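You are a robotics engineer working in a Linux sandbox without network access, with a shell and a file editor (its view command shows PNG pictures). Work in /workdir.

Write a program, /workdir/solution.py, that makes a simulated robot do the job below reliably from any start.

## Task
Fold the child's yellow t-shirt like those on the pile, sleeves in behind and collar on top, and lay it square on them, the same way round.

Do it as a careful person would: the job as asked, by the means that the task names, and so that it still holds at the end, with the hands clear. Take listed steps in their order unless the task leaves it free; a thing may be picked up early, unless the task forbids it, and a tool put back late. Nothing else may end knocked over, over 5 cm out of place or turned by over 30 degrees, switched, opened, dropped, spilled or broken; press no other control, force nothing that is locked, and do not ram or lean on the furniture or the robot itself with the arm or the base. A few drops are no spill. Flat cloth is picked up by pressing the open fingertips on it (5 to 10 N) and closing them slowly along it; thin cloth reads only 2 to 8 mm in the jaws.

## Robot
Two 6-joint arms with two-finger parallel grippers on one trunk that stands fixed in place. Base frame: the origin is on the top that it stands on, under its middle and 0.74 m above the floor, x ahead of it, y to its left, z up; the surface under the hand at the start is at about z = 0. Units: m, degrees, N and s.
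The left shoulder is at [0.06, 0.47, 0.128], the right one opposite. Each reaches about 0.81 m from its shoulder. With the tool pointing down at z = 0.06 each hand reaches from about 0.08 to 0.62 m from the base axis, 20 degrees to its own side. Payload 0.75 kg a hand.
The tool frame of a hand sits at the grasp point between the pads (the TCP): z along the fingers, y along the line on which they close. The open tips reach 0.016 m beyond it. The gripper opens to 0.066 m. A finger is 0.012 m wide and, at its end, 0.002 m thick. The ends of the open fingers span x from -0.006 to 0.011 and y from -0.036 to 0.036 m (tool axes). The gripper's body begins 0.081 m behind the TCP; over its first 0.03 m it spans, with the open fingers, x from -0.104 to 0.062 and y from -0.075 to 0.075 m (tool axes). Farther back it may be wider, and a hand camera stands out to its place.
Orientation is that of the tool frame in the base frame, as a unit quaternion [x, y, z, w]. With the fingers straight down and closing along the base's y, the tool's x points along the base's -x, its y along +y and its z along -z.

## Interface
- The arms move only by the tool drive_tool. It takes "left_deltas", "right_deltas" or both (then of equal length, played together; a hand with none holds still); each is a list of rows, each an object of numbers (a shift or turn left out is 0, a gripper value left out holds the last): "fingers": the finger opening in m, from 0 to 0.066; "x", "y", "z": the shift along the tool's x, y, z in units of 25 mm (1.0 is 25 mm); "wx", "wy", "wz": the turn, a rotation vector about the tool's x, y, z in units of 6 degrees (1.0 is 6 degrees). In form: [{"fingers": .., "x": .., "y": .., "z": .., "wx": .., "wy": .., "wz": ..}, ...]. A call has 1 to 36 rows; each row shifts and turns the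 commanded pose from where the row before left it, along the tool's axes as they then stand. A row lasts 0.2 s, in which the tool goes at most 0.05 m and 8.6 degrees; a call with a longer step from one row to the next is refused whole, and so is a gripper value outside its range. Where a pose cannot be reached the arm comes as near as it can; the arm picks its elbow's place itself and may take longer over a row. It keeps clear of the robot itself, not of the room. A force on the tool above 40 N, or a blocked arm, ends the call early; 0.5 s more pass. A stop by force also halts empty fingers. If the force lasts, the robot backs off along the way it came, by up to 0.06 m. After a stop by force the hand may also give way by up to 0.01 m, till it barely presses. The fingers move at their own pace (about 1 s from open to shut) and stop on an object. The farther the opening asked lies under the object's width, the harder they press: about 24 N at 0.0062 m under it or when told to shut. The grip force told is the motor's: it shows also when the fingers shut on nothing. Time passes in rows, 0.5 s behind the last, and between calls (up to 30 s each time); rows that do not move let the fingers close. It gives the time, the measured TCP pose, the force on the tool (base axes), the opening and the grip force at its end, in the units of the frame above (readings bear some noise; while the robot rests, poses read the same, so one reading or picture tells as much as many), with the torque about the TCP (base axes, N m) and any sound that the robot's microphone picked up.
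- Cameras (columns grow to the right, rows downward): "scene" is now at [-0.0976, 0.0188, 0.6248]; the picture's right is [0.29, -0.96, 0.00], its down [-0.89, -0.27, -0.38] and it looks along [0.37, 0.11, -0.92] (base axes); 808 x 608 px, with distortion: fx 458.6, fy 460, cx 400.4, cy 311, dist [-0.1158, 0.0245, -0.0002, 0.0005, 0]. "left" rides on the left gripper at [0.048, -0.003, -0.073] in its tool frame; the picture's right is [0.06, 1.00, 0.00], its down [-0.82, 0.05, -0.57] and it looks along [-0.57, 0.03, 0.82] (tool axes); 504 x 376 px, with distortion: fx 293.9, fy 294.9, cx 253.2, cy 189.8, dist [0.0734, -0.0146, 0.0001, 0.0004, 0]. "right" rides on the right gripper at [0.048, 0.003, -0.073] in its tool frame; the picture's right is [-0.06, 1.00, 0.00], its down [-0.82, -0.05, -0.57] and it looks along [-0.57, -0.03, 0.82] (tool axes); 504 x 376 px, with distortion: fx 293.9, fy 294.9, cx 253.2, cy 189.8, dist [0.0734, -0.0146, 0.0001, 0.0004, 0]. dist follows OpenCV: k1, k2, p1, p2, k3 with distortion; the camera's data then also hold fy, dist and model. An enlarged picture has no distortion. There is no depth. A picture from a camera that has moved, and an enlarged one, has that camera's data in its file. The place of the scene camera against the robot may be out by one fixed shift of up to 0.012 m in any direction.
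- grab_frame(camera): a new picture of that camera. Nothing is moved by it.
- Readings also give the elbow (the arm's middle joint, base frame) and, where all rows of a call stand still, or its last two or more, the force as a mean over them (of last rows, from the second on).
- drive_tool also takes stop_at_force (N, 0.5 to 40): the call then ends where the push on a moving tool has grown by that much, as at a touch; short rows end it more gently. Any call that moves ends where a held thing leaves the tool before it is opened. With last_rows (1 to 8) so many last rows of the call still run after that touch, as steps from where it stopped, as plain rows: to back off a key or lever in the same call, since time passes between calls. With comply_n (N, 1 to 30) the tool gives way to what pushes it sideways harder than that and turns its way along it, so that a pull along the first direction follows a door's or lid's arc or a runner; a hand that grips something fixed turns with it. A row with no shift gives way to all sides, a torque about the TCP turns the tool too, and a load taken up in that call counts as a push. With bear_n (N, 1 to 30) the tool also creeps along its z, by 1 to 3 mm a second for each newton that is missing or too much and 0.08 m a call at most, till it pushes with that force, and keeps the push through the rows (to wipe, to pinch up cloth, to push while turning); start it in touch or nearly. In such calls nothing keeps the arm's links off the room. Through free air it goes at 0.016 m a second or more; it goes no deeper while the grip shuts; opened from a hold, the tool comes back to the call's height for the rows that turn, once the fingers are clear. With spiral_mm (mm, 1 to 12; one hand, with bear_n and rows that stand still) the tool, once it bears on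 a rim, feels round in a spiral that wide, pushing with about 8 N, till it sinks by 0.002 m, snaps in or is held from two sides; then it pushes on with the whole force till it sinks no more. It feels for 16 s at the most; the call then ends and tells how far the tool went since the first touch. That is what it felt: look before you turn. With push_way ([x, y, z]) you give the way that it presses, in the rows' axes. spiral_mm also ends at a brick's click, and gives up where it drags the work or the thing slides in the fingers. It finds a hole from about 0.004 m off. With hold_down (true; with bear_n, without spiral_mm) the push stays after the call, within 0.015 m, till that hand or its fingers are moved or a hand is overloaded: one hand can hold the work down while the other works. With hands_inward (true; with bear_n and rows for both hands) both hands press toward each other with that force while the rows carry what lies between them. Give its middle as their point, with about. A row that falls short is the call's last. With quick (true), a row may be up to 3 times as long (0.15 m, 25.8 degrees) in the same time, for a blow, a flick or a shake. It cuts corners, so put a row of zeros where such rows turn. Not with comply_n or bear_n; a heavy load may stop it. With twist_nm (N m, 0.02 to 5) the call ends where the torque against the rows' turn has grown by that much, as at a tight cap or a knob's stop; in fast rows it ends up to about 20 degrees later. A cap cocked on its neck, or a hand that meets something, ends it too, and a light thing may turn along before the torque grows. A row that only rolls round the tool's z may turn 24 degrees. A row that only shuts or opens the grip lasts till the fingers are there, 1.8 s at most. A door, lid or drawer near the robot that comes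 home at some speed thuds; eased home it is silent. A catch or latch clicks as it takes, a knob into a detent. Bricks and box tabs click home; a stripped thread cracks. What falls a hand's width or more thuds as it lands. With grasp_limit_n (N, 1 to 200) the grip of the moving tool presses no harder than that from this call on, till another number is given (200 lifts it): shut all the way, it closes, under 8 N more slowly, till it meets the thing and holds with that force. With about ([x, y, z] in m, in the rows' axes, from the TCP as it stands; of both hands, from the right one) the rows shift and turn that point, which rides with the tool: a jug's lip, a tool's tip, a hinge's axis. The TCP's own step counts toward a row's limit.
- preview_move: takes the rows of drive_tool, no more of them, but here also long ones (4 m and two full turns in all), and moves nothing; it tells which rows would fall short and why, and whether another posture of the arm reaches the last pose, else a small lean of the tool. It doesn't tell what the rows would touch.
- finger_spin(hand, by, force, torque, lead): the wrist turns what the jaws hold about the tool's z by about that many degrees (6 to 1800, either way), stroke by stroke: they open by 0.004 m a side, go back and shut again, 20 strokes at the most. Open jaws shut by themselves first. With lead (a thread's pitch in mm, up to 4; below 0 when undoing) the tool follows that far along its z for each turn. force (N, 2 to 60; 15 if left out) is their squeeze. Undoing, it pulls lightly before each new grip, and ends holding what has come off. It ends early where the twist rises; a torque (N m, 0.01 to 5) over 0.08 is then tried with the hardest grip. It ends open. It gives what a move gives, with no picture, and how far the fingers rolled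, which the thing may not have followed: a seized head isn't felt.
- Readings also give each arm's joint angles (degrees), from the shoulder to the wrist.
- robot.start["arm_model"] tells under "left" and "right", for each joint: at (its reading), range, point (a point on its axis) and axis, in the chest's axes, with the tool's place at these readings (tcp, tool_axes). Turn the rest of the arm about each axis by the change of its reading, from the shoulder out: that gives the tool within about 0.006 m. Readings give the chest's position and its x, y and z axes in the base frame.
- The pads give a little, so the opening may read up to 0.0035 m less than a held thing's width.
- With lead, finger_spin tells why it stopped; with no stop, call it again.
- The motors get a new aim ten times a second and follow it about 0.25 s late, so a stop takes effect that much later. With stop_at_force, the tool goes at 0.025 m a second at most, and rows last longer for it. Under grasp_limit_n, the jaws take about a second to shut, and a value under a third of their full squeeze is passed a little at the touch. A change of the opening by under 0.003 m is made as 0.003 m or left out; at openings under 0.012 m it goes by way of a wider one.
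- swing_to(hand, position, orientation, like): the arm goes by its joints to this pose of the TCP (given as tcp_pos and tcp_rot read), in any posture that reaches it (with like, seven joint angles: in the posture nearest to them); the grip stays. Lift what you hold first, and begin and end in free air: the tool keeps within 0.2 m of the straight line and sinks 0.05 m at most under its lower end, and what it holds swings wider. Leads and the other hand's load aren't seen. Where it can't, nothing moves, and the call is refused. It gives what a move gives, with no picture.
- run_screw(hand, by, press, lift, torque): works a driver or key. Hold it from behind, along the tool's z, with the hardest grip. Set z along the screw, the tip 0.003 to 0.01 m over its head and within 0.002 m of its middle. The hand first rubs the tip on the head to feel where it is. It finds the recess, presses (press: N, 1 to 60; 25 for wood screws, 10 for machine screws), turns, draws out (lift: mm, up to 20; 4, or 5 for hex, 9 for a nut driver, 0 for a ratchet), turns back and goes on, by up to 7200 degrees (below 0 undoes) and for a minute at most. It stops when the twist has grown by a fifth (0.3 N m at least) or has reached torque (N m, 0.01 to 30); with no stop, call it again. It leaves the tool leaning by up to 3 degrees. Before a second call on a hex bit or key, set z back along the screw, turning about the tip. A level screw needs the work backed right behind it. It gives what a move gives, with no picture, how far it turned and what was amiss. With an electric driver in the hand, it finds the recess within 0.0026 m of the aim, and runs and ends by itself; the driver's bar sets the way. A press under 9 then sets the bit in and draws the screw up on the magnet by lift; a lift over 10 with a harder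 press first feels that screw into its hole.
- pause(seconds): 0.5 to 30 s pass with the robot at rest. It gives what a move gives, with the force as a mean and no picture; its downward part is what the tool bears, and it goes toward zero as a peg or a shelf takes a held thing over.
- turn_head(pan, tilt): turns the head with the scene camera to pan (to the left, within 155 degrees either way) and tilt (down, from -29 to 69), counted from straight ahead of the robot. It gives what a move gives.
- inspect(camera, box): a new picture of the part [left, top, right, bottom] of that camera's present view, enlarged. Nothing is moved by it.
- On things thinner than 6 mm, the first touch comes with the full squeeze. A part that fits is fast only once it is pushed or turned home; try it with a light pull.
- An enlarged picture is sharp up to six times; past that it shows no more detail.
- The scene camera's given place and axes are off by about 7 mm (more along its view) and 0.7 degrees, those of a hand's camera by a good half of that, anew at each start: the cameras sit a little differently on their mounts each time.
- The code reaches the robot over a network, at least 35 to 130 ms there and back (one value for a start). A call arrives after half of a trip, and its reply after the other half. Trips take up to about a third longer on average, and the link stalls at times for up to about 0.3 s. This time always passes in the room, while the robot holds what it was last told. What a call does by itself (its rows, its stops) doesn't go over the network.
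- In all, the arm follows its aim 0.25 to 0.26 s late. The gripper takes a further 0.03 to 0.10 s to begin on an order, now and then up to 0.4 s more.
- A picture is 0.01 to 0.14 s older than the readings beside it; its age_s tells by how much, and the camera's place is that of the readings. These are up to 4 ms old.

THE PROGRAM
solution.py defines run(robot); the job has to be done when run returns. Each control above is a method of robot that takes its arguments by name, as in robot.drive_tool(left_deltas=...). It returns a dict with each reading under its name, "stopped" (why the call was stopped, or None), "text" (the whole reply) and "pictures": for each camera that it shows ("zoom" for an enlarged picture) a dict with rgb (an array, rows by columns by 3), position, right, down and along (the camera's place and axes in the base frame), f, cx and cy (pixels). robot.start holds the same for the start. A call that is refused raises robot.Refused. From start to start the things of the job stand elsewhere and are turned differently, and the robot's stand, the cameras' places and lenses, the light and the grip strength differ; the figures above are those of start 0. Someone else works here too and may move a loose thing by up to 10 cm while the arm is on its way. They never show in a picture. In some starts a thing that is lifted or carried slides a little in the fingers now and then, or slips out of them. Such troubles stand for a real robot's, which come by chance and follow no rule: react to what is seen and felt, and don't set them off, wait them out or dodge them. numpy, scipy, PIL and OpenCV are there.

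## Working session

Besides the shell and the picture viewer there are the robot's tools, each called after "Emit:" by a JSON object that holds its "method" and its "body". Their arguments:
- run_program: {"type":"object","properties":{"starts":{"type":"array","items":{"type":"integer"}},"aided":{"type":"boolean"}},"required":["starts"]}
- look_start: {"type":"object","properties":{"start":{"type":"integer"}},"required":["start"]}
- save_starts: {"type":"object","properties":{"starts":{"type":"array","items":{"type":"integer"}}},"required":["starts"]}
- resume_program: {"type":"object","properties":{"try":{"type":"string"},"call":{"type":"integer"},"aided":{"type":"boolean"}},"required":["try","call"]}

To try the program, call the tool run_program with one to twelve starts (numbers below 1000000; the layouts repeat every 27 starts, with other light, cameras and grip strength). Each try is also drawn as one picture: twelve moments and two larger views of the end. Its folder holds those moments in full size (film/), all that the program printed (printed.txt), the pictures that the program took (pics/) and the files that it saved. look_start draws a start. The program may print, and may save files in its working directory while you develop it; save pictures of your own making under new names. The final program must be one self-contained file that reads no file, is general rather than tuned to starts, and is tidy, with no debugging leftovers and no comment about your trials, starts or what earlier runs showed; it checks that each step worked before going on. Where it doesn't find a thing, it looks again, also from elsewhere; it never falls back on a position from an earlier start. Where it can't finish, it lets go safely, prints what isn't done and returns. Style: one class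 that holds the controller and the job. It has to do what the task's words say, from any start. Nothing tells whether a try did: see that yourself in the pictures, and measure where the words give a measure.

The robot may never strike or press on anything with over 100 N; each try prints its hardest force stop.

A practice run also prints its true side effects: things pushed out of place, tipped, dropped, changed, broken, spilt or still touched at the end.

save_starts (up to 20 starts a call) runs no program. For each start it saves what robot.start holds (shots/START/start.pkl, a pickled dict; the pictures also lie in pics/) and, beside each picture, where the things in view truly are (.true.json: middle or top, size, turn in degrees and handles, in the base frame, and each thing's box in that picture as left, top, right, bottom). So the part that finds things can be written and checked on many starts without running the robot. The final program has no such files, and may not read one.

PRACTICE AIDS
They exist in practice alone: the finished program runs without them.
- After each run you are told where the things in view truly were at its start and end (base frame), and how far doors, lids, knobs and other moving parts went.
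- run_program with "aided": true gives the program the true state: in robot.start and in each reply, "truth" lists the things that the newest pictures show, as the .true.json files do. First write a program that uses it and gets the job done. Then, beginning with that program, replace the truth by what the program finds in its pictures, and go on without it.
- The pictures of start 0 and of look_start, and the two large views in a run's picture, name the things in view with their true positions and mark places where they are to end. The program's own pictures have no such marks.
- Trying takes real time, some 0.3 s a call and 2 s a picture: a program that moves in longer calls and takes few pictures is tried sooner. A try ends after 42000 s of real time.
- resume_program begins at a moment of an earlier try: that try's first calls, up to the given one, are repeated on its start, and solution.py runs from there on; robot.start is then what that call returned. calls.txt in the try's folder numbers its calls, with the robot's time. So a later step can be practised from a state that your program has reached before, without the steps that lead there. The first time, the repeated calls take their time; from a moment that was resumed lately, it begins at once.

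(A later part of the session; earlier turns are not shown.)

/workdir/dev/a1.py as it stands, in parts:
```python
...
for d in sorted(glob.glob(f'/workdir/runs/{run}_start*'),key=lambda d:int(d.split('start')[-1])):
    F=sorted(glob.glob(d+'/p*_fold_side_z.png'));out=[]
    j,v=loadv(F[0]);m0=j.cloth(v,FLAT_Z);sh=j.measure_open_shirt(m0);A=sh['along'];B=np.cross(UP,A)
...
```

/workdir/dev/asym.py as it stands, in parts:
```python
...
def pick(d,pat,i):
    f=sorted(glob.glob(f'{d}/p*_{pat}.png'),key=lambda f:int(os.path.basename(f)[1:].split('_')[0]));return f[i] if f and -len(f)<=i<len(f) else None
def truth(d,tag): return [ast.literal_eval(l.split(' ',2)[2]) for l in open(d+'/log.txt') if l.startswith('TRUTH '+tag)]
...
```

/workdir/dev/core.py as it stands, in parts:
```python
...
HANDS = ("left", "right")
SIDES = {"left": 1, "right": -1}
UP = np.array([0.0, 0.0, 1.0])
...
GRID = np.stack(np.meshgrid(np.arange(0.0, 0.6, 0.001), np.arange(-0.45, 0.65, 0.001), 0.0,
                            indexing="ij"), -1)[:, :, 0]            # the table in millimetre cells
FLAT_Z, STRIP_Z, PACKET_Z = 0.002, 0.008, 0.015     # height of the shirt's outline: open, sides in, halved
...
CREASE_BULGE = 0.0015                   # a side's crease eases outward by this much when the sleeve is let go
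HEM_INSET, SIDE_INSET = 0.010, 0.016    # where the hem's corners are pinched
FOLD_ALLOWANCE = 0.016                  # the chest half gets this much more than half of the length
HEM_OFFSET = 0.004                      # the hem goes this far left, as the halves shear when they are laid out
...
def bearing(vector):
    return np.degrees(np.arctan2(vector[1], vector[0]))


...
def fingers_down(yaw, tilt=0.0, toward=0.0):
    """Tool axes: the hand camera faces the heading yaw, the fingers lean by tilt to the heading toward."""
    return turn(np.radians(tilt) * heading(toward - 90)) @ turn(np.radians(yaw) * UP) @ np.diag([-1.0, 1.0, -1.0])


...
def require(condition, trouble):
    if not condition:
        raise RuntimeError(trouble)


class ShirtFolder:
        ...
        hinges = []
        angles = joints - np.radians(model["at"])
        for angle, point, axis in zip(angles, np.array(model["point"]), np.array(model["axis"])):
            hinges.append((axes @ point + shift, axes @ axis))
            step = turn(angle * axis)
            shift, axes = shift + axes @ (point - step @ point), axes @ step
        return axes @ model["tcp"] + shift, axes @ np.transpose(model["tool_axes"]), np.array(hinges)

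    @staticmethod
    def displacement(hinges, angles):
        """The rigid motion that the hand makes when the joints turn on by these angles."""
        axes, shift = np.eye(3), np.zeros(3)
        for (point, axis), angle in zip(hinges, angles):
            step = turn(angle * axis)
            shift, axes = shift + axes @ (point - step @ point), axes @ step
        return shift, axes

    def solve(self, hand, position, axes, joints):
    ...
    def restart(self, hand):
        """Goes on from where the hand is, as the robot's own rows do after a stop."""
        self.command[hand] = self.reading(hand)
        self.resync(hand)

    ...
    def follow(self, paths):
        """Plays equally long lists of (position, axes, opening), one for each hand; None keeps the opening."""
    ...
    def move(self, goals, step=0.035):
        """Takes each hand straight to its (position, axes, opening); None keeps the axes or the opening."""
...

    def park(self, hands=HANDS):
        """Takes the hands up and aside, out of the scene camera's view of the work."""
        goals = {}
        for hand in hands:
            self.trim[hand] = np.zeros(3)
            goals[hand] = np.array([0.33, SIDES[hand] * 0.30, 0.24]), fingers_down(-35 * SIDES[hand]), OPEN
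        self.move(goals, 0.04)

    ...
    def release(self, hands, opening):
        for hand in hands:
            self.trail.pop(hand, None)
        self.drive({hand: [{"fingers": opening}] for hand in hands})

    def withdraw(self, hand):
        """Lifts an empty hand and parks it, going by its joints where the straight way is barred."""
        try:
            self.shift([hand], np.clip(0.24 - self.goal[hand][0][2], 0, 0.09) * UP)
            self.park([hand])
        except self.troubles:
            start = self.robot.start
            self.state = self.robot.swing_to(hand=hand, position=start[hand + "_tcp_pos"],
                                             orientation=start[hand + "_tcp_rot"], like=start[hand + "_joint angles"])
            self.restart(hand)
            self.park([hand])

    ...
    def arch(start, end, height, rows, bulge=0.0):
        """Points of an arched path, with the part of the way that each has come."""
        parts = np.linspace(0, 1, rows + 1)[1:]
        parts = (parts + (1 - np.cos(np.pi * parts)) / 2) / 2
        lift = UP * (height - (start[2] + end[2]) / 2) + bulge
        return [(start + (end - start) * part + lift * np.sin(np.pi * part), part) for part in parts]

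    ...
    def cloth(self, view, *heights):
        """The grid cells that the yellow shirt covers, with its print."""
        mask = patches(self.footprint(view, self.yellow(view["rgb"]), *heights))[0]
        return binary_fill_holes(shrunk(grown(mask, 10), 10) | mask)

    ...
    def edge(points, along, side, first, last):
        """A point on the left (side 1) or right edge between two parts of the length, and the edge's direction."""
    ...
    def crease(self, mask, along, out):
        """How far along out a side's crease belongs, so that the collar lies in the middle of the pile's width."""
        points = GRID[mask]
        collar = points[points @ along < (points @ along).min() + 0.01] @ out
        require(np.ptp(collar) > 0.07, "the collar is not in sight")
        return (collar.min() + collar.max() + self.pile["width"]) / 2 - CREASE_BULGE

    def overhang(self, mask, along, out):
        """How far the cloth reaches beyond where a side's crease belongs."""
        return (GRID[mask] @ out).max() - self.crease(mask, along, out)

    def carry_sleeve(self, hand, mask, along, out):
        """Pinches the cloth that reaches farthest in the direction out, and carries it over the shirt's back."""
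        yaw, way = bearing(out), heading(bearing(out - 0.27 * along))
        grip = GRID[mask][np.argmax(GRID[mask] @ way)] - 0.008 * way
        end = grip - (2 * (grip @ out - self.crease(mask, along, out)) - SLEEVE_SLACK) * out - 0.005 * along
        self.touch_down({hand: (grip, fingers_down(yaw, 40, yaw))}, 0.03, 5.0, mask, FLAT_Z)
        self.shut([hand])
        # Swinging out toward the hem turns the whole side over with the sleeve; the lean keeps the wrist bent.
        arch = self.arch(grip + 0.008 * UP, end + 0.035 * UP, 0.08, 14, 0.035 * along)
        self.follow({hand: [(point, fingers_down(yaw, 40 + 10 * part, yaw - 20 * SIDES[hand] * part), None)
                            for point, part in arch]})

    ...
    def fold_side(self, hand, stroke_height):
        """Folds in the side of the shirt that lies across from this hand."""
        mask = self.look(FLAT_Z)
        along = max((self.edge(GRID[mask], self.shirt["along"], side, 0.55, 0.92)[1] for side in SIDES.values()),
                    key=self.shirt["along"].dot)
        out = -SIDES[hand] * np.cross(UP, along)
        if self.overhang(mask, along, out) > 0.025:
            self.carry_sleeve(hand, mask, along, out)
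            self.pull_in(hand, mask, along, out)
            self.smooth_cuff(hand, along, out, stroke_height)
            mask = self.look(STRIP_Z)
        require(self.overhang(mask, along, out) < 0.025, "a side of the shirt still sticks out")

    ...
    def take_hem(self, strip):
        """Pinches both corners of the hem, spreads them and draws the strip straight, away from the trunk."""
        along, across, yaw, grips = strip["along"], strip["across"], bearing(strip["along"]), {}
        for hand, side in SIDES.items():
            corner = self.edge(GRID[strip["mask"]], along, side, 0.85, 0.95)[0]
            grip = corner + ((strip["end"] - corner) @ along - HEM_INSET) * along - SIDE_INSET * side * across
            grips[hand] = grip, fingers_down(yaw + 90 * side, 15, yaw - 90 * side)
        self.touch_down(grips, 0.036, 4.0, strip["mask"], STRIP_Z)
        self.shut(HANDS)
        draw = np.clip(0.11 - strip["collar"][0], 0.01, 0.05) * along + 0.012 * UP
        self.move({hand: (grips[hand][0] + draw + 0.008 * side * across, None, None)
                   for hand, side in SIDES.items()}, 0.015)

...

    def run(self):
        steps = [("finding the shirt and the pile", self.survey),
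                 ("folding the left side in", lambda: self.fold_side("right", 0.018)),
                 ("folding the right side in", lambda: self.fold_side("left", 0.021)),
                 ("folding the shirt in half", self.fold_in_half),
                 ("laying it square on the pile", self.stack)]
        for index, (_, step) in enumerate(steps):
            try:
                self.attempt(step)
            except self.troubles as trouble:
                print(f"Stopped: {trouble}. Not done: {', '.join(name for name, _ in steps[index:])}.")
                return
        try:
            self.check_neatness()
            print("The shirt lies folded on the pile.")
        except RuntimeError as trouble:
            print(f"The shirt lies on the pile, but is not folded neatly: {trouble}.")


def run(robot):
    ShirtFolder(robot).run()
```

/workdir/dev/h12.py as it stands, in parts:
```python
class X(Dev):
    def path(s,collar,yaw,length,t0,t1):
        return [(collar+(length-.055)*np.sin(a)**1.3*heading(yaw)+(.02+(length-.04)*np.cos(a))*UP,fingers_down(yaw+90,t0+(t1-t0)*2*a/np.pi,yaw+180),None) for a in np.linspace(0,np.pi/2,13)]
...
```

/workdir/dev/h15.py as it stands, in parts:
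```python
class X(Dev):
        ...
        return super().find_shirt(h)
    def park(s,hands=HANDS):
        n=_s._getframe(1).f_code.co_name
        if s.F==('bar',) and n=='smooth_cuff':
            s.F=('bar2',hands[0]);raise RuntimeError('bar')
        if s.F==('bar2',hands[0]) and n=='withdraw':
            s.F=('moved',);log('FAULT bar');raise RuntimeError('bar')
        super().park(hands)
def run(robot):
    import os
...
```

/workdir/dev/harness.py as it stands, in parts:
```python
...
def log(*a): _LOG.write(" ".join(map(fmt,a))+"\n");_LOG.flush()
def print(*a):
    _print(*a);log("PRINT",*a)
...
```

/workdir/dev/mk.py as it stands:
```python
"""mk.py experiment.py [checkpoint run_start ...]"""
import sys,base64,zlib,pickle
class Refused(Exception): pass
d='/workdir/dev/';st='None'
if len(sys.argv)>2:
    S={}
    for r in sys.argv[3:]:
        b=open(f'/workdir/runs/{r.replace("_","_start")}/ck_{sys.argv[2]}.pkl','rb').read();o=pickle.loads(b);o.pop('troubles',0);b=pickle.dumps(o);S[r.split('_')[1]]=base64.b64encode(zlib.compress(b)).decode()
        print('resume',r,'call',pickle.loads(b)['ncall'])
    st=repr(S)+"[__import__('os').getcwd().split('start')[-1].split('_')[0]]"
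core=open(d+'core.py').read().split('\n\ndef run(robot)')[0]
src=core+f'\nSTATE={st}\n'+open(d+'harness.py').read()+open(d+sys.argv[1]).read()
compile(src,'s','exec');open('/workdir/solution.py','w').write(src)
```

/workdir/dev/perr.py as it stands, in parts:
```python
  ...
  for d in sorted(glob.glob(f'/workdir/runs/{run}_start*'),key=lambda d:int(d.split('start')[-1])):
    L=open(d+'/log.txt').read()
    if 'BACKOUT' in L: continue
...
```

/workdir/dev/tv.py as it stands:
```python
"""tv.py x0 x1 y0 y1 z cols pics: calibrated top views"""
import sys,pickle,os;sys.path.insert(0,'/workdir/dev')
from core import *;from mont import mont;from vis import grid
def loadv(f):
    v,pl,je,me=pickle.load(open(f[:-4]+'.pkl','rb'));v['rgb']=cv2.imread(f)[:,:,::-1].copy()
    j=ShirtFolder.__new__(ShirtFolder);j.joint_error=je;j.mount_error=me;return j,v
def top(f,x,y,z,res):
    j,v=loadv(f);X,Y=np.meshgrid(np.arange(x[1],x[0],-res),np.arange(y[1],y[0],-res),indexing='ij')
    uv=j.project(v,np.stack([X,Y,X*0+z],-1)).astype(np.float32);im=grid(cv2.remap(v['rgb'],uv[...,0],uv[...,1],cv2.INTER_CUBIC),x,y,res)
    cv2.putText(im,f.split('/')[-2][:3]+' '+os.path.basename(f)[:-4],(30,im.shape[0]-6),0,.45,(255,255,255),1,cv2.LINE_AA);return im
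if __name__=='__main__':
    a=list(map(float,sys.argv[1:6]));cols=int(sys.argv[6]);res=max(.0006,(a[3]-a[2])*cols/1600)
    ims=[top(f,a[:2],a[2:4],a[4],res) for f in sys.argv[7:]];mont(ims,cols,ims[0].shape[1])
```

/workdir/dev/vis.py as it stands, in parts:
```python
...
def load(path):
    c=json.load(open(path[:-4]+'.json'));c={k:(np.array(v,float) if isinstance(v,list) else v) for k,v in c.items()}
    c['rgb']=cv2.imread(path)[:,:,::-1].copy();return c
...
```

View /workdir/m.png

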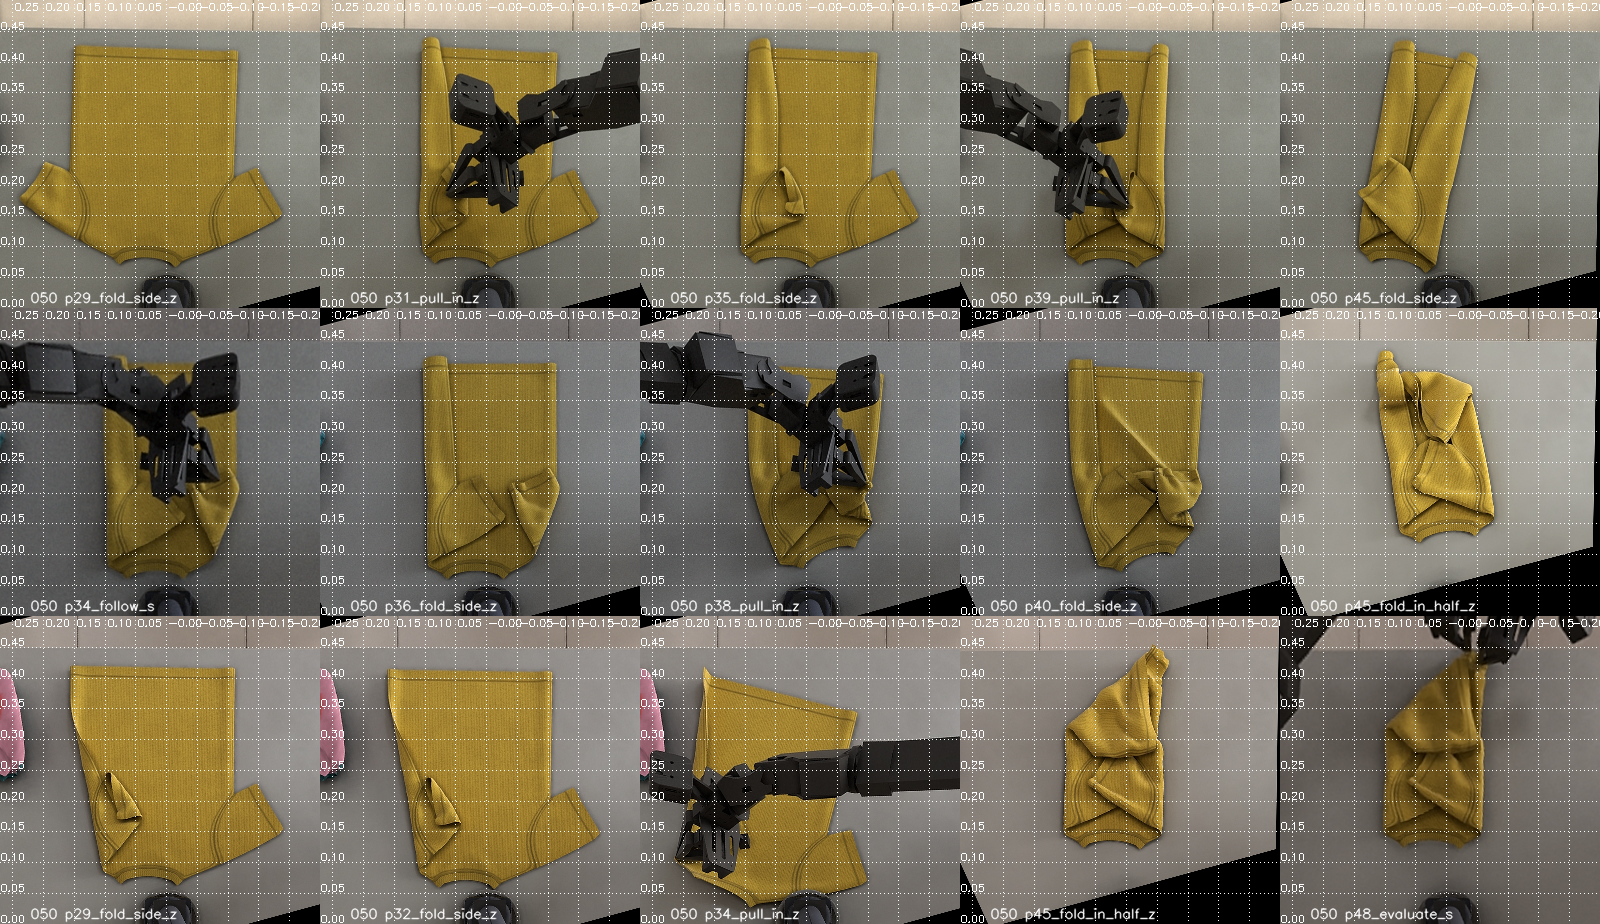

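```bash
cd /workdir; R=runs/050_start; sed -n '/CHECKPOINT one/,/p43/p' ${R}567/log.txt | cut -c1-150; python3 dev/tv.py 0.0 0.46 -0.15 0.2 0.008 5 ${R}567/p37*.png ${R}567/p39*.png ${R}567/p40*.png ${R}567/p41*.png ${R}567/p43*.png; cd dev; cat > pl.py <<'E'
import sys,glob
from tv import *
def pick(d,pat):
    return sorted(glob.glob(f'{d}/p*_{pat}.png'),key=lambda f:int(os.path.basename(f)[1:].split('_')[0]))
num=lambda f:int(os.path.basename(f)[1:].split('_')[0])
for d in sorted(sum((glob.glob(f'/workdir/runs/{r}*') for r in sys.argv[1:]),[])):
    Z=pick(d,'fold_side_z');PI=pick(d,'pull_in_z');ck=pickle.load(open(d+'/ck_open.pkl','rb'));last=None;out_s=d[-12:]
    one=int([l for l in open(d+'/log.txt').read().split('CHECKPOINT one')[0].split('\n') if ' pic ' in l][-1].split()[1][1:3])
    for f in PI:
        z=[x for x in Z if num(x)<num(f)][-1];hand='right' if num(f)<=one else 'left'
        if z!=last:
            j,v=loadv(z);j.pile=ck['pile'];m=j.cloth(v,FLAT_Z);A=ck['shirt']['along']
            along=max((j.edge(GRID[m],A,s,.55,.92)[1] for s in(1,-1)),key=A.dot);out=-SIDES[hand]*np.cross(UP,along);last=z;c0=j.crease(m,along,out)
            out_s+=f' || {hand[0]} {bearing(along):.1f}'
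        _,v=loadv(f);m=j.cloth(v,STRIP_Z);P=GRID[m];c=P[P@along<(P@along).min()+.01]@out
        pt,way=j.edge(P,along,-SIDES[hand],.15,.9);cr=(c.min()+c.max()+j.pile['width'])/2-CREASE_BULGE
        out_s+=f' (cw{np.ptp(c)*1e3:.0f} dc{(cr-c0)*1e3:.0f} w{(pt@out-cr)*1e3:.0f} f{way@out*100:.0f})'
    print(out_s)
E
python3 pl.py 050_start567 049
```

```text
== CHECKPOINT one call 91
   pic p36_fold_side_s
   pic p37_fold_side_z
#94 touch_dow l t129 r516 [ 153 -176   88] e [ 0 -1 -2] F [-3.1, 11.6, -0.1] op 30.0 
#95 touch_dow l t130 r517 [ 152 -176   38] e [-1  0 -2] F [0.9, -1.1, 2.7] op 30.0 
   pic p38_touch_down_s
#97 touch_dow l t132 r529 [ 153 -178    4] e [ 0 -3  8] F [-0.5, -1.3, 7.6] op 30.0 
#98 shut l t138 r653 [ 156 -178    4] e [ 2 -3  8] F [-0.7, 6.5, 7.0] op 3.6 
#99 carry_sle l t141 r714 [157  -4  32] e [ 1  0 -3] F [4.1, -7.4, -4.1] op 3.4 
   pic p39_pull_in_z
#101 pull_in l t142 r743 [157   5  32] e [ 1  0 -3] F [3.1, -8.0, -2.8] op 3.4 
   pic p40_pull_in_z
#103 pull_in l t144 r767 [157  11  32] e [ 0  0 -3] F [4.0, -7.1, -3.1] op 3.4 
   pic p41_pull_in_z
#105 release l t146 r808 [157  11  32] e [ 0  1 -3] F [3.5, -5.8, -4.5] op 65.8 
#106 smooth_cu l t147 r834 [168  10  68] e [ 2 -1 -2] F [0.6, 0.5, -4.2] op 65.8 
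#107 smooth_cu l t148 r838 [167 -31  67] e [ 2 -1  2] F [-2.4, 8.4, -0.8] op 20.2 
#108 smooth_cu l t150 r840 [163 -24  34] e [-2 -1  1] F [0.7, -1.7, 3.4] op 20.2 
#109 smooth_cu l t151 r855 [167  -5  18] e [ 1  1 -3] F [3.2, -8.9, 0.4] op 20.2 
#110 smooth_cu l t153 r897 [171  84  20] e [ 1 -1 -1] F [3.4, -7.0, 0.7] op 20.2 
#111 smooth_cu l t154 r916 [171  84  88] e [ 1 -1 -2] F [1.4, 1.0, -4.4] op 20.2 
   pic p42_fold_side_s
   pic p43_fold_side_z
== CHECKPOINT one call 119
   pic p44_fold_side_s
   pic p45_fold_side_z
== CHECKPOINT two call 121
   pic p46_fold_in_half_s
   pic p47_fold_in_half_z
FOLDED length=0.3501 width=0.1372 jut=0.0142 collar=[69 89  0] end=[411  16   0] ang=-12.0 L [61 66 65 66 68 70 71] R [-69 -68 -67 -70 -69 -68 -67]
TRUTH f {'name': 'yellow t-shirt', 'centre': [0.235, 0.058, 0.008], 'corners': [[0.056, 0.034, 0.002], [0.399, -0.045, 0.008], [0.424, 0.089, 0.012], 
#124 touch_dow l t170 r934 [407  90 107] e [ 2 -3  4] F [-8.4, 7.7, -1.6] op 36.1 
#124 touch_dow r t170 r934 [390 -61 109] e [ 4 -5  6] F [-8.3, -9.3, -2.3] op 36.1 
#125 touch_dow l t171 r935 [414  69  93] e [ 1 -3  3] F [-8.6, 8.3, -1.8] op 36.1 
#125 touch_dow r t171 r935 [394 -36  97] e [ 4 -4  7] F [-6.5, -9.4, -2.0] op 36.1 
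#126 touch_dow l t172 r935 [414  69  39] e [ 1 -3 -1] F [0.7, -0.6, 2.6] op 36.1 
#126 touch_dow r t172 r935 [392 -34  45] e [ 1 -2  5] F [0.9, 1.9, 3.8] op 36.1 
#127 settle l t173 r936 [410  72  32] e [-3  0 -8] F [8.7, -6.9, -0.3] op 36.1 
#127 settle r t173 r936 [390 -33  39] e [-1 -1 -1] F [-1.3, -1.9, 2.6] op 36.1 
#128 settle l t174 r937 [411  70  39] e [-2 -1 -1] F [0.0, -0.6, -3.4] op 36.1 
   pic p48_touch_down_s
#130 touch_dow l t176 r951 [413  70   4] e [ 0 -1  8] F [1.0, -1.1, 4.2] op 36.1 
#130 touch_dow r t176 r951 [389 -28   2] e [-1  3  6] F [-1.1, -1.3, 7.6] op 36.1 
#131 press l t177 r965 [412  70   2] e [-1 -2 10] F [0.9, -1.1, 6.1] op 36.1 
#132 press r t178 r978 [389 -28   1] e [-2  3  7] F [-5.4, -7.0, 8.1] op 35.8 
#133 shut l t179 r1004 [412  68   2] e [-1 -4 10] F [2.1, -3.2, 6.4] op 3.4 
#133 shut r t179 r1004 [389 -24   2] e [-1  7  7] F [0.8, 2.0, 8.8] op 4.5 
#134 take_hem l t181 r1042 [450  63  16] e [-5 -8  4] F [-11.1, 5.4, 0.4] op 3.4 
#134 take_hem r t181 r1042 [422 -38  18] e [-8 10  6] F [-7.2, -3.7, -0.2] op 4.5 
   pic p49_lay_hem_z
   >> right hand out of reach, approached as far as the arm can: row 17 (row 17: joint 6 at its end (1 is at the shoulder); short by 0.019 m and 0.0 d
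#136 lay_hem l t185 r1129 [220 134  76] e [0 0 0] F [3.5, -9.5, 0.3] op 3.4 
#136 lay_hem r t185 r1129 [198  22  95] e [0 0 0] F [1.4, 5.0, 2.1] op 4.5 
   >> right hand out of reach, approached as far as the arm can: row 1 (row 1: joint 6 at its end (1 is at the shoulder); short by 0.024 m and 2.0 deg
#137 lay_hem l t186 r1147 [218 139  73] e [0 0 0] F [2.2, -11.5, -0.2] op 3.4 
#137 lay_hem r t186 r1147 [195  22  83] e [0 0 0] F [0.1, 2.8, 0.5] op 4.5 
   >> right hand out of reach, approached as far as the arm can: row 1 (row 1: joint 6 at its end (1 is at the shoulder); short by 0.031 m and 2.0 deg
#138 lay_hem l t187 r1166 [210 144  59] e [0 0 0] F [3.8, -10.9, 0.9] op 3.4 
#138 lay_hem r t187 r1166 [190  24  76] e [0 0 0] F [0.9, 7.5, 2.2] op 4.5 
   >> right hand out of reach, approached as far as the arm can: row 1 (row 1: joint 6 at its end (1 is at the shoulder); short by 0.037 m and 2.0 deg
#139 lay_hem l t188 r1186 [199 147  48] e [0 0 0] F [0.7, -7.5, 3.0] op 3.4 
#139 lay_hem r t188 r1186 [183  25  67] e [0 0 0] F [0.9, 7.6, 3.0] op 4.5 
BACKOUT RuntimeError: the place is out of the arm's reach ['attempt', 'fold_in_half', 'fold_in_half', 'lay_hem', 'follow', 'follow', 'require']
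   >> right hand out of reach, approached as far as the arm can: row 1 (row 1: joint 6 at its end (1 is at the shoulder); short by 0.017 m and 2.0 deg
#140 back_out l t189 r1205 [206 144  58] e [0 0 0] F [-4.9, -2.1, -0.4] op 3.4 
#140 back_out r t189 r1205 [182  24  63] e [0 0 0] F [2.1, 8.1, 3.2] op 4.5 
   >> right hand out of reach, approached as far as the arm can: row 1 (row 1: joint 6 at its end (1 is at the shoulder); short by 0.009 m and 2.0 deg
#141 back_out l t190 r1226 [222 137  76] e [0 0 0] F [-6.1, -1.6, -2.4] op 3.4 
#141 back_out r t190 r1226 [184  23  65] e [0 0 0] F [-1.2, -2.4, -0.3] op 4.5 
#142 back_out l t194 r1317 [433  72   2] e [10  0  5] F [9.8, -7.9, 4.8] op 3.4 
#142 back_out r t194 r1317 [408 -37   2] e [ 8 -1  4] F [9.1, 9.9, 6.5] op 4.5 
#143 back_out l t195 r1335 [422  74   2] e [10  5  0] F [9.0, -7.8, 1.5] op 3.4 
#143 back_out r t195 r1335 [398 -29   2] e [ 8 -4  1] F [8.2, 7.3, 6.0] op 4.5 
#144 release l t198 r1377 [421  75   2] e [9 7 0] F [3.3, -1.8, 0.4] op 30.2 
#144 release r t198 r1377 [399 -27   3] e [10 -2  2] F [3.6, 4.7, 0.0] op 30.5 
#145 withdraw l t200 r1398 [423  75  87] e [11  6 -5] F [2.1, -0.6, -4.5] op 30.5 
#147 withdraw r t206 r1472 [393 -29  81] e [  4  -4 -10] F [0.4, -1.0, -4.7] op 30.5 
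== CHECKPOINT two call 149
   pic p50_fold_in_half_s
   pic p51_fold_in_half_z
FOLDED length=0.3115 width=0.1360 jut=0.0106 collar=[123 100   0] end=[424  20   0] ang=-14.8 L [65 69 71 65 71 68 66] R [-67 -68 -68 -71 -69 -65 -72]
TRUTH f {'name': 'yellow t-shirt', 'centre': [0.278, 0.063, 0.01], 'corners': [[0.117, 0.033, 0.007], [0.403, -0.043, 0.004], [0.437, 0.089, 0.008], [
#152 touch_dow l t217 r1483 [429 100 104] e [11  7  0] F [-9.1, 7.3, -0.8] op 36.1 
#152 touch_dow r t217 r1483 [397 -61  94] e [ 3 -6 -9] F [-7.3, -9.1, -2.2] op 36.1 
#153 touch_dow l t218 r1484 [438  77  90] e [11  5  0] F [-9.9, 7.6, -1.9] op 36.1 
#153 touch_dow r t218 r1484 [402 -35  79] e [  2  -5 -11] F [-7.2, -10.2, -1.5] op 36.1 
#154 touch_dow l t219 r1485 [436  78  39] e [ 9  7 -1] F [2.3, -0.4, 3.8] op 36.1 
#154 touch_dow r t219 r1485 [399 -36  31] e [-1 -5 -9] F [1.4, 2.9, 2.5] op 36.1 
#155 settle l t220 r1486 [429  74  35] e [ 2  3 -5] F [5.9, -4.6, 1.8] op 36.1 
#155 settle r t220 r1486 [402 -32  37] e [ 2 -2 -3] F [-6.9, -8.7, -1.5] op 36.1 
#156 settle l t221 r1487 [426  74  34] e [-1  2 -6] F [-1.9, 2.3, -4.0] op 36.1 
#156 settle r t221 r1487 [402 -31  41] e [2 0 1] F [-7.0, -9.7, -1.1] op 36.1 
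   pic p52_touch_down_s
#158 touch_dow l t223 r1500 [428  72   2] e [1 0 6] F [1.2, 0.1, 5.9] op 36.1 
#158 touch_dow r t223 r1500 [401 -29   1] e [1 2 5] F [0.5, -0.8, 8.6] op 35.8 
#159 shut l t224 r1528 [427  70   2] e [ 0 -1  6] F [1.6, 0.5, 6.7] op 3.4 
#159 shut r t224 r1528 [398 -25   1] e [-2  5  5] F [1.6, 2.4, 8.3] op 4.5 
#160 take_hem l t225 r1553 [443  78  14] e [5 1 2] F [-12.0, 4.7, 0.0] op 3.1 
#160 take_hem r t225 r1553 [401 -38   4] e [-7  3 -8] F [8.6, 11.7, -1.5] op 4.5 
   pic p53_lay_hem_z
   >> right hand out of reach, approached as far as the arm can: row 14 (row 14: joint 6 at its end (1 is at the shoulder); short by 0.013 m and 1.0 d
#162 lay_hem l t229 r1638 [248 138 110] e [0 0 0] F [5.5, -8.2, 0.6] op 3.1 
#162 lay_hem r t229 r1638 [220  15 112] e [0 0 0] F [3.3, 11.0, 1.4] op 4.5 
   >> right hand out of reach, approached as far as the arm can: row 1 (row 1: joint 6 at its end (1 is at the shoulder); short by 0.02 m and 2.0 degr
#163 lay_hem l t230 r1657 [227 139 102] e [0 0 0] F [5.0, -7.6, 0.3] op 3.1 
#163 lay_hem r t230 r1657 [214  15 105] e [0 0 0] F [4.5, 14.1, 0.8] op 4.5 
   >> right hand out of reach, approached as far as the arm can: row 1 (row 1: joint 6 at its end (1 is at the shoulder); short by 0.035 m and 2.0 deg
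#164 lay_hem l t231 r1673 [211 143  87] e [0 0 0] F [4.4, -7.1, 0.7] op 3.1 
#164 lay_hem r t231 r1673 [208  16 101] e [0 0 0] F [3.7, 11.9, 1.3] op 4.5 
BACKOUT RuntimeError: the place is out of the arm's reach ['attempt', 'fold_in_half', 'fold_in_half', 'lay_hem', 'follow', 'follow', 'require']
   >> right hand out of reach, approached as far as the arm can: row 1 (row 1: joint 6 at its end (1 is at the shoulder); short by 0.012 m and 2.0 deg
#165 back_out l t232 r1694 [226 140 101] e [0 0 0] F [-5.5, 3.1, -0.6] op 3.1 
#165 back_out r t232 r1694 [206  16  99] e [0 0 0] F [3.2, 12.7, -0.4] op 4.5 
   >> right hand out of reach, approached as far as the arm can: row 1 (row 1: joint 6 at its end (1 is at the shoulder); short by 0.012 m and 2.0 deg
#166 back_out l t233 r1716 [246 134 117] e [0 0 0] F [-6.6, 3.1, -2.4] op 3.1 
#166 back_out r t233 r1716 [207  15 105] e [0 0 0] F [0.3, 3.8, -3.0] op 4.5 
#167 back_out l t237 r1791 [434  75   4] e [7 4 2] F [5.2, -4.0, 3.2] op 3.1 
#167 back_out r t237 r1791 [399 -24   9] e [1 1 8] F [-8.3, -10.6, 0.9] op 4.5 
#168 release l t239 r1824 [433  74   2] e [6 4 0] F [7.8, -4.1, 1.8] op 30.0 
#168 release r t239 r1824 [400 -23   9] e [2 2 8] F [2.3, 3.0, 1.1] op 29.4 
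#169 withdraw l t241 r1849 [433  75  88] e [ 6  4 -4] F [0.7, 1.8, -3.8] op 30.2 
#171 withdraw r t247 r1927 [402 -26  95] e [ 4 -1  4] F [1.0, -1.1, -6.0] op 29.4 
== CHECKPOINT two call 173
   pic p54_fold_in_half_s
   pic p55_fold_in_half_z
FOLDED length=0.3193 width=0.1359 jut=0.0169 collar=[122  98   0] end=[431  20   0] ang=-14.2 L [66 70 71 66 67 69 71] R [-65 -67 -68 -72 -70 -65 -69]
TRUTH f {'name': 'yellow t-shirt', 'centre': [0.283, 0.062, 0.009], 'corners': [[0.117, 0.034, 0.007], [0.417, -0.043, 0.002], [0.446, 0.093, 0.002], 
#176 touch_dow l t258 r1938 [431  99 106] e [6 4 2] F [-9.1, 7.4, -3.0] op 36.1 
#176 touch_dow r t258 r1938 [404 -55 110] e [ 2 -2  6] F [-7.9, -9.0, -1.9] op 35.6 
#177 touch_dow l t259 r1938 [440  77  92] e [5 3 2] F [-9.9, 7.2, -1.4] op 36.1 
#177 touch_dow r t259 r1938 [411 -32  95] e [ 2 -3  5] F [-7.8, -9.9, -2.2] op 35.6 
#178 touch_dow l t260 r1940 [439  79  40] e [5 4 0] F [1.4, -1.1, 3.0] op 36.1 
#178 touch_dow r t260 r1940 [409 -30  46] e [ 1 -2  6] F [0.4, 1.3, 2.9] op 35.6 
#179 settle l t261 r1940 [435  76  38] e [ 1  2 -2] F [3.5, -2.2, 1.6] op 36.1 
#179 settle r t261 r1940 [408 -28  41] e [0 0 1] F [2.2, 1.8, 1.9] op 35.6 
#180 settle l t262 r1941 [433  76  38] e [-2  2 -2] F [-9.1, 7.7, -1.4] op 36.1 
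   pic p56_touch_down_s
#182 touch_dow l t264 r1958 [436  73   2] e [ 1 -1  6] F [1.8, -0.1, 5.6] op 36.1 
#182 touch_dow r t264 r1958 [407 -24   1] e [-1  5  5] F [1.9, 1.9, 7.8] op 35.6 
#183 press l t265 r1973 [436  73   2] e [ 1 -1  7] F [0.1, 1.8, 7.2] op 36.1 
#184 shut l t271 r2054 [434  69   2] e [-1 -5  7] F [1.4, -0.2, 9.9] op 6.2 
#184 shut r t271 r2054 [405 -21   1] e [-4  8  5] F [-0.7, 0.1, 6.7] op 7.3 
#185 take_hem l t272 r2071 [449  80  13] e [3 1 1] F [-7.2, 3.8, -1.0] op 3.4 
#185 take_hem r t272 r2071 [409 -34  12] e [-7  5  0] F [5.5, 8.2, -3.1] op 6.7 
   pic p57_lay_hem_z
   >> right hand out of reach, approached as far as the arm can: row 15 (row 15: joint 6 at its end (1 is at the shoulder); short by 0.027 m and 1.0 d
#187 lay_hem l t276 r2120 [233 140 101] e [0 0 0] F [4.7, -8.6, 0.1] op 3.4 
#187 lay_hem r t276 r2120 [213  17 120] e [0 0 0] F [1.0, 8.3, 1.1] op 6.4 
   >> right hand out of reach, approached as far as the arm can: row 1 (row 1: joint 6 at its end (1 is at the shoulder); short by 0.023 m and 2.0 deg
#188 lay_hem l t277 r2130 [227 140 102] e [0 0 0] F [5.8, -6.8, 0.9] op 3.4 
#188 lay_hem r t277 r2130 [211  17 114] e [0 0 0] F [1.4, 3.6, 0.4] op 6.4 
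   >> right hand out of reach, approached as far as the arm can: row 1 (row 1: joint 6 at its end (1 is at the shoulder); short by 0.038 m and 2.0 deg
#189 lay_hem l t278 r2142 [213 144  85] e [0 0 0] F [4.3, -7.6, 0.2] op 3.4 
#189 lay_hem r t278 r2142 [204  19 108] e [0 0 0] F [0.0, 3.7, 3.3] op 6.4 
BACKOUT RuntimeError: the place is out of the arm's reach ['attempt', 'fold_in_half', 'fold_in_half', 'lay_hem', 'follow', 'follow', 'require']
   >> right hand out of reach, approached as far as the arm can: row 1 (row 1: joint 6 at its end (1 is at the shoulder); short by 0.009 m and 2.0 deg
#190 back_out l t279 r2153 [228 142 101] e [0 0 0] F [-5.6, 2.8, -0.5] op 3.4 
#190 back_out r t279 r2153 [204  20 102] e [0 0 0] F [0.0, 3.5, 3.5] op 6.4 
#191 back_out l t283 r2203 [436  72   4] e [2 3 3] F [1.2, 0.4, 4.1] op 3.4 
#191 back_out r t283 r2203 [412 -24   1] e [ 7 -3  0] F [-4.3, -6.3, 8.8] op 6.4 
#192 release l t286 r2230 [436  71   3] e [2 2 1] F [1.5, 0.4, 3.9] op 30.5 
#192 release r t286 r2230 [414 -23   2] e [ 9 -2  1] F [3.6, 3.4, -0.2] op 30.5 
#193 withdraw l t287 r2249 [436  71  90] e [ 2  2 -1] F [-0.7, 0.7, -5.0] op 30.5 
#195 withdraw r t293 r2302 [408 -26  76] e [  3  -5 -15] F [-0.1, 0.0, -6.3] op 30.5 
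PRINT Stopped: the place is out of the arm's reach. Not done: folding the shirt in half, laying it square on the pile.
   pic p58_evaluate_z
   pic p59_evaluate_s
TRUTH end {'name': 'yellow t-shirt', 'centre': [0.285, 0.062, 0.009], 'corners': [[0.117, 0.034, 0.008], [0.424, -0.04, 0.006], [0.457, 0.092, 0.01], 
TRUTH end {'name': 'folded pink t-shirt', 'centre': [0.295, 0.366, 0.03], 'size': [0.163, 0.178, 0.02], 'yaw': 113.0, 'tilt': 0, 'foot_top_z': [0.02, 
TRUTH end {'name': 'folded teal t-shirt', 'centre': [0.295, 0.369, 0.01], 'size': [0.163, 0.178, 0.02], 'yaw': 110.0, 'tilt': 0, 'foot_top_z': [-0.002
049_start540 || r -0.0 (cw114 dc3 w8 f-5) (cw114 dc3 w5 f-4) (cw111 dc4 w1 f-4) || l -0.2 (cw114 dc7 w5 f1) (cw117 dc6 w-1 f-2)
049_start541 || r 0.3 (cw114 dc8 w7 f-2) (cw114 dc8 w3 f-1) (cw115 dc8 w0 f-2) || l 0.8 (cw115 dc5 w7 f-0) (cw114 dc4 w4 f0) (cw119 dc5 w-1 f-1)
049_start543 || r 0.6 (cw115 dc6 w4 f1) (cw112 dc7 w1 f1) || l 1.1 (cw117 dc7 w6 f2) (cw115 dc7 w-0 f-1)
049_start544 || r 0.0 (cw113 dc5 w5 f-3) (cw111 dc5 w3 f-2) (cw110 dc6 w-0 f-3) || l -0.2 (cw116 dc5 w5 f1) (cw116 dc5 w2 f-0)
049_start545 || r -0.2 (cw112 dc8 w3 f4) (cw112 dc8 w-2 f1) || l -0.6 (cw115 dc2 w9 f0) (cw114 dc2 w6 f0) (cw116 dc3 w-1 f-1)
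049_start546 || r 0.4 (cw113 dc6 w4 f1) (cw114 dc5 w3 f1) (cw114 dc5 w0 f-0) || l -0.0 (cw115 dc8 w8 f-2) (cw115 dc8 w2 f-3) (cw115 dc8 w-1 f-4)
049_start547 || r -0.6 (cw113 dc3 w7 f-3) (cw113 dc3 w4 f-2) (cw113 dc3 w-1 f-4) || l -1.2 (cw115 dc3 w4 f-2) (cw112 dc4 w-1 f-4)
049_start548 || r 0.4 (cw114 dc7 w3 f2) (cw114 dc7 w2 f2) (cw113 dc7 w-0 f1) || l -0.6 (cw115 dc7 w7 f-0) (cw115 dc7 w3 f-0) (cw114 dc6 w2 f-0)
049_start549 || r 0.6 (cw113 dc8 w5 f-2) (cw113 dc8 w2 f-2) || l 1.0 (cw115 dc6 w5 f1) (cw114 dc6 w-0 f-2)
049_start550 || r 0.0 (cw115 dc7 w6 f-1) (cw114 dc8 w-1 f-3) || l -0.5 (cw116 dc7 w5 f-0) (cw116 dc7 w3 f0) (cw116 dc7 w-0 f-0)
049_start552 || r -0.3 (cw110 dc8 w4 f2) (cw110 dc8 w2 f0) || l -0.4 (cw112 dc7 w8 f1) (cw111 dc7 w0 f-2)
049_start553 || r -0.2 (cw111 dc7 w5 f2) (cw114 dc6 w2 f0) (cw112 dc7 w-2 f-2) || l -0.6 (cw113 dc7 w-3 f-2)
050_start567 || r -2.0 (cw112 dc5 w2 f2) (cw115 dc4 w2 f2) (cw111 dc5 w-0 f1) || l -2.6 (cw119 dc7 w6 f-3) (cw115 dc6 w5 f-3) (cw116 dc6 w-1 f-4)
```

View /workdir/m.png

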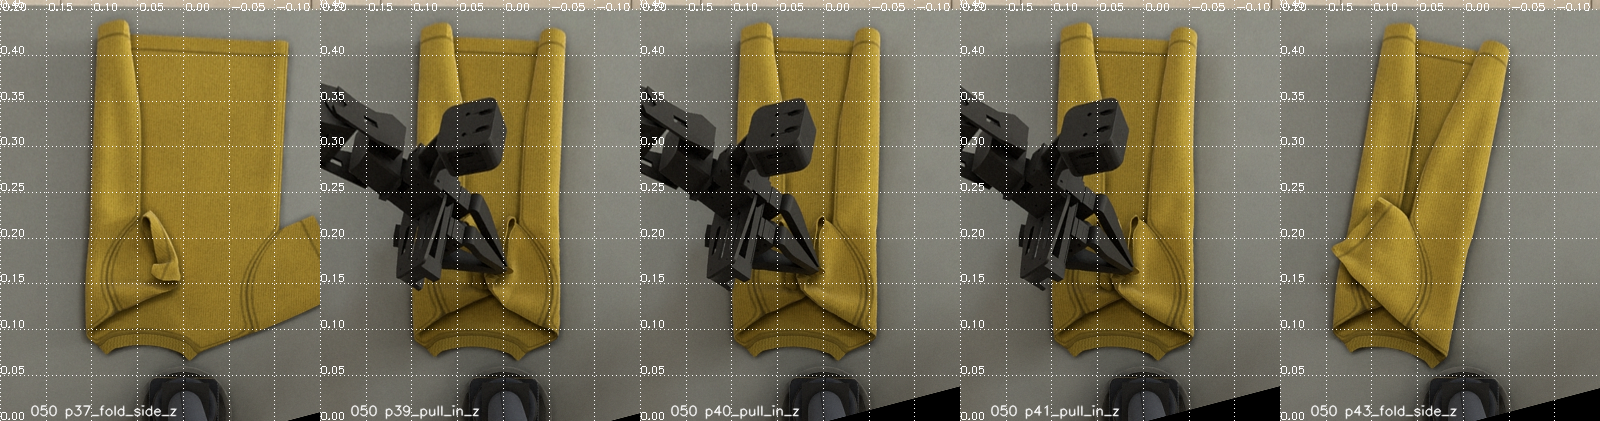

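```bash
cd /workdir/dev; cp core.py core_050.py; python3 - <<'E'
s=open('core.py').read()
def rep(a,b):
    global s
    assert s.count(a)==1,a
    s=s.replace(a,b)
i=s.index('    def withdraw(self, hand):');k=s.index('    @staticmethod\n    def arch(')
s=s[:i]+'''    def withdraw(self):
        """Lifts the empty hands and parks them, going by their joints where the straight way is barred."""
        with suppress(*self.troubles):
            self.move({hand: (position + np.clip(0.24 - position[2], 0, 0.09) * UP, None, None)
                       for hand, (position, _) in self.goal.items()}, 0.02)
        with suppress(*self.troubles):
            return self.park()
        start = self.robot.start
        for hand in HANDS:
            with suppress(*self.troubles):
                self.state = self.robot.swing_to(hand=hand, position=start[hand + "_tcp_pos"],
                                                 orientation=start[hand + "_tcp_rot"],
                                                 like=start[hand + "_joint angles"])
                self.restart(hand)
                self.park([hand])

    def back_out(self):
        """Lays held cloth back where it was taken up, lets go, and takes the hands clear."""
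        trails, self.trail = self.trail, {}
        if any(map(self.holds, trails)):
            with suppress(*self.troubles):
                self.follow({hand: [(*pose, None) for pose in trail[::-1]] for hand, trail in trails.items()})
        with suppress(*self.troubles):
            self.release(HANDS, 0.03)
        self.withdraw()

'''+s[k:]
rep('''            grips[hand] = grip, fingers_down(yaw + 90 * side, 15, yaw - 90 * side)
''','''            grips[hand] = grip, fingers_down(np.clip(yaw + 90 * side, -HEM_ROLL, HEM_ROLL), 15, yaw - 90 * side)
        require((grips["left"][0] - grips["right"][0]) @ across > 0.09, "the hem does not lie spread out")
''')
rep('''FOLD_ALLOWANCE = ''','''HEM_ROLL = 88                           # degrees outward that the wrists can face all the way to the shoulders
FOLD_ALLOWANCE = ''')
rep('''        if self.overhang(mask, along, out) > 0.025:
''','''        if self.overhang(mask, along, out) > 0.025:
            require(self.overhang(mask, along, out) > 0.08, "a sleeve lies crumpled on the shirt's back")
''')
rep('''"""Pinches the cloth that reaches farthest in the direction out, and carries it over the shirt's back."""''','''"""Pinches the cuff of the sleeve that points in the direction out, and carries it over the shirt's back."""''')
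open('core.py','w').write(s)
E
python3 - <<'E'
s=open('/workdir/dev/h15.py').read()
i=s.index('    def park(');k=s.index('def run(')
s=s[:i]+'''    def park(s,hands=HANDS):
        n=_s._getframe(1).f_code.co_name
        if s.F==('bar',) and n=='smooth_cuff':
            s.F=('bar2',);raise RuntimeError('bar')
        if s.F==('bar2',) and n=='withdraw':
            s.F=('moved',);log('FAULT bar');raise RuntimeError('bar')
        super().park(hands)
'''+s[k:s.index('V=[')]+'''V=[('slip','carry_sleeve','right',.15),('slip','carry_sleeve','left',.25),('slip','carry_sleeve','right',.85),('miss','carry_sleeve','right',[0,.04,0]),
   None,('slip','lay_hem','right',.5),('slip','lay_hem','left',.85),('slip','carry_sleeve','right',.3),
   None,None,('blind',2),('slip','take_packet','left',.9)]
'''
open('/workdir/dev/h16.py','w').write(s)
E
python3 mk.py h16.py && echo ok; grep -E 'FAULT|BACKOUT|moved\?' ../runs/050_start57[678]/log.txt | cut -c1-150
```

```text
ok
../runs/050_start576/log.txt:FAULT abort
../runs/050_start576/log.txt:BACKOUT RuntimeError: abort ['attempt', 'stack', 'stack', 'bring_over_pile', 'pile_moved']
../runs/050_start577/log.txt:FAULT blind
../runs/050_start577/log.txt:FAULT blind
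../runs/050_start577/log.txt:BACKOUT RuntimeError: bar ['attempt', '<lambda>', 'fold_side', 'fold_side', 'smooth_cuff', 'park']
../runs/050_start577/log.txt:FAULT bar
../runs/050_start577/log.txt:FAULT moved
../runs/050_start577/log.txt:moved? True
../runs/050_start578/log.txt:FAULT ('slip', 'lay_packet', 'left', 0.7)
../runs/050_start578/log.txt:BACKOUT RuntimeError: the arm was stopped (slip) ['attempt', 'stack', 'stack', 'lay_packet', 'follow']
```

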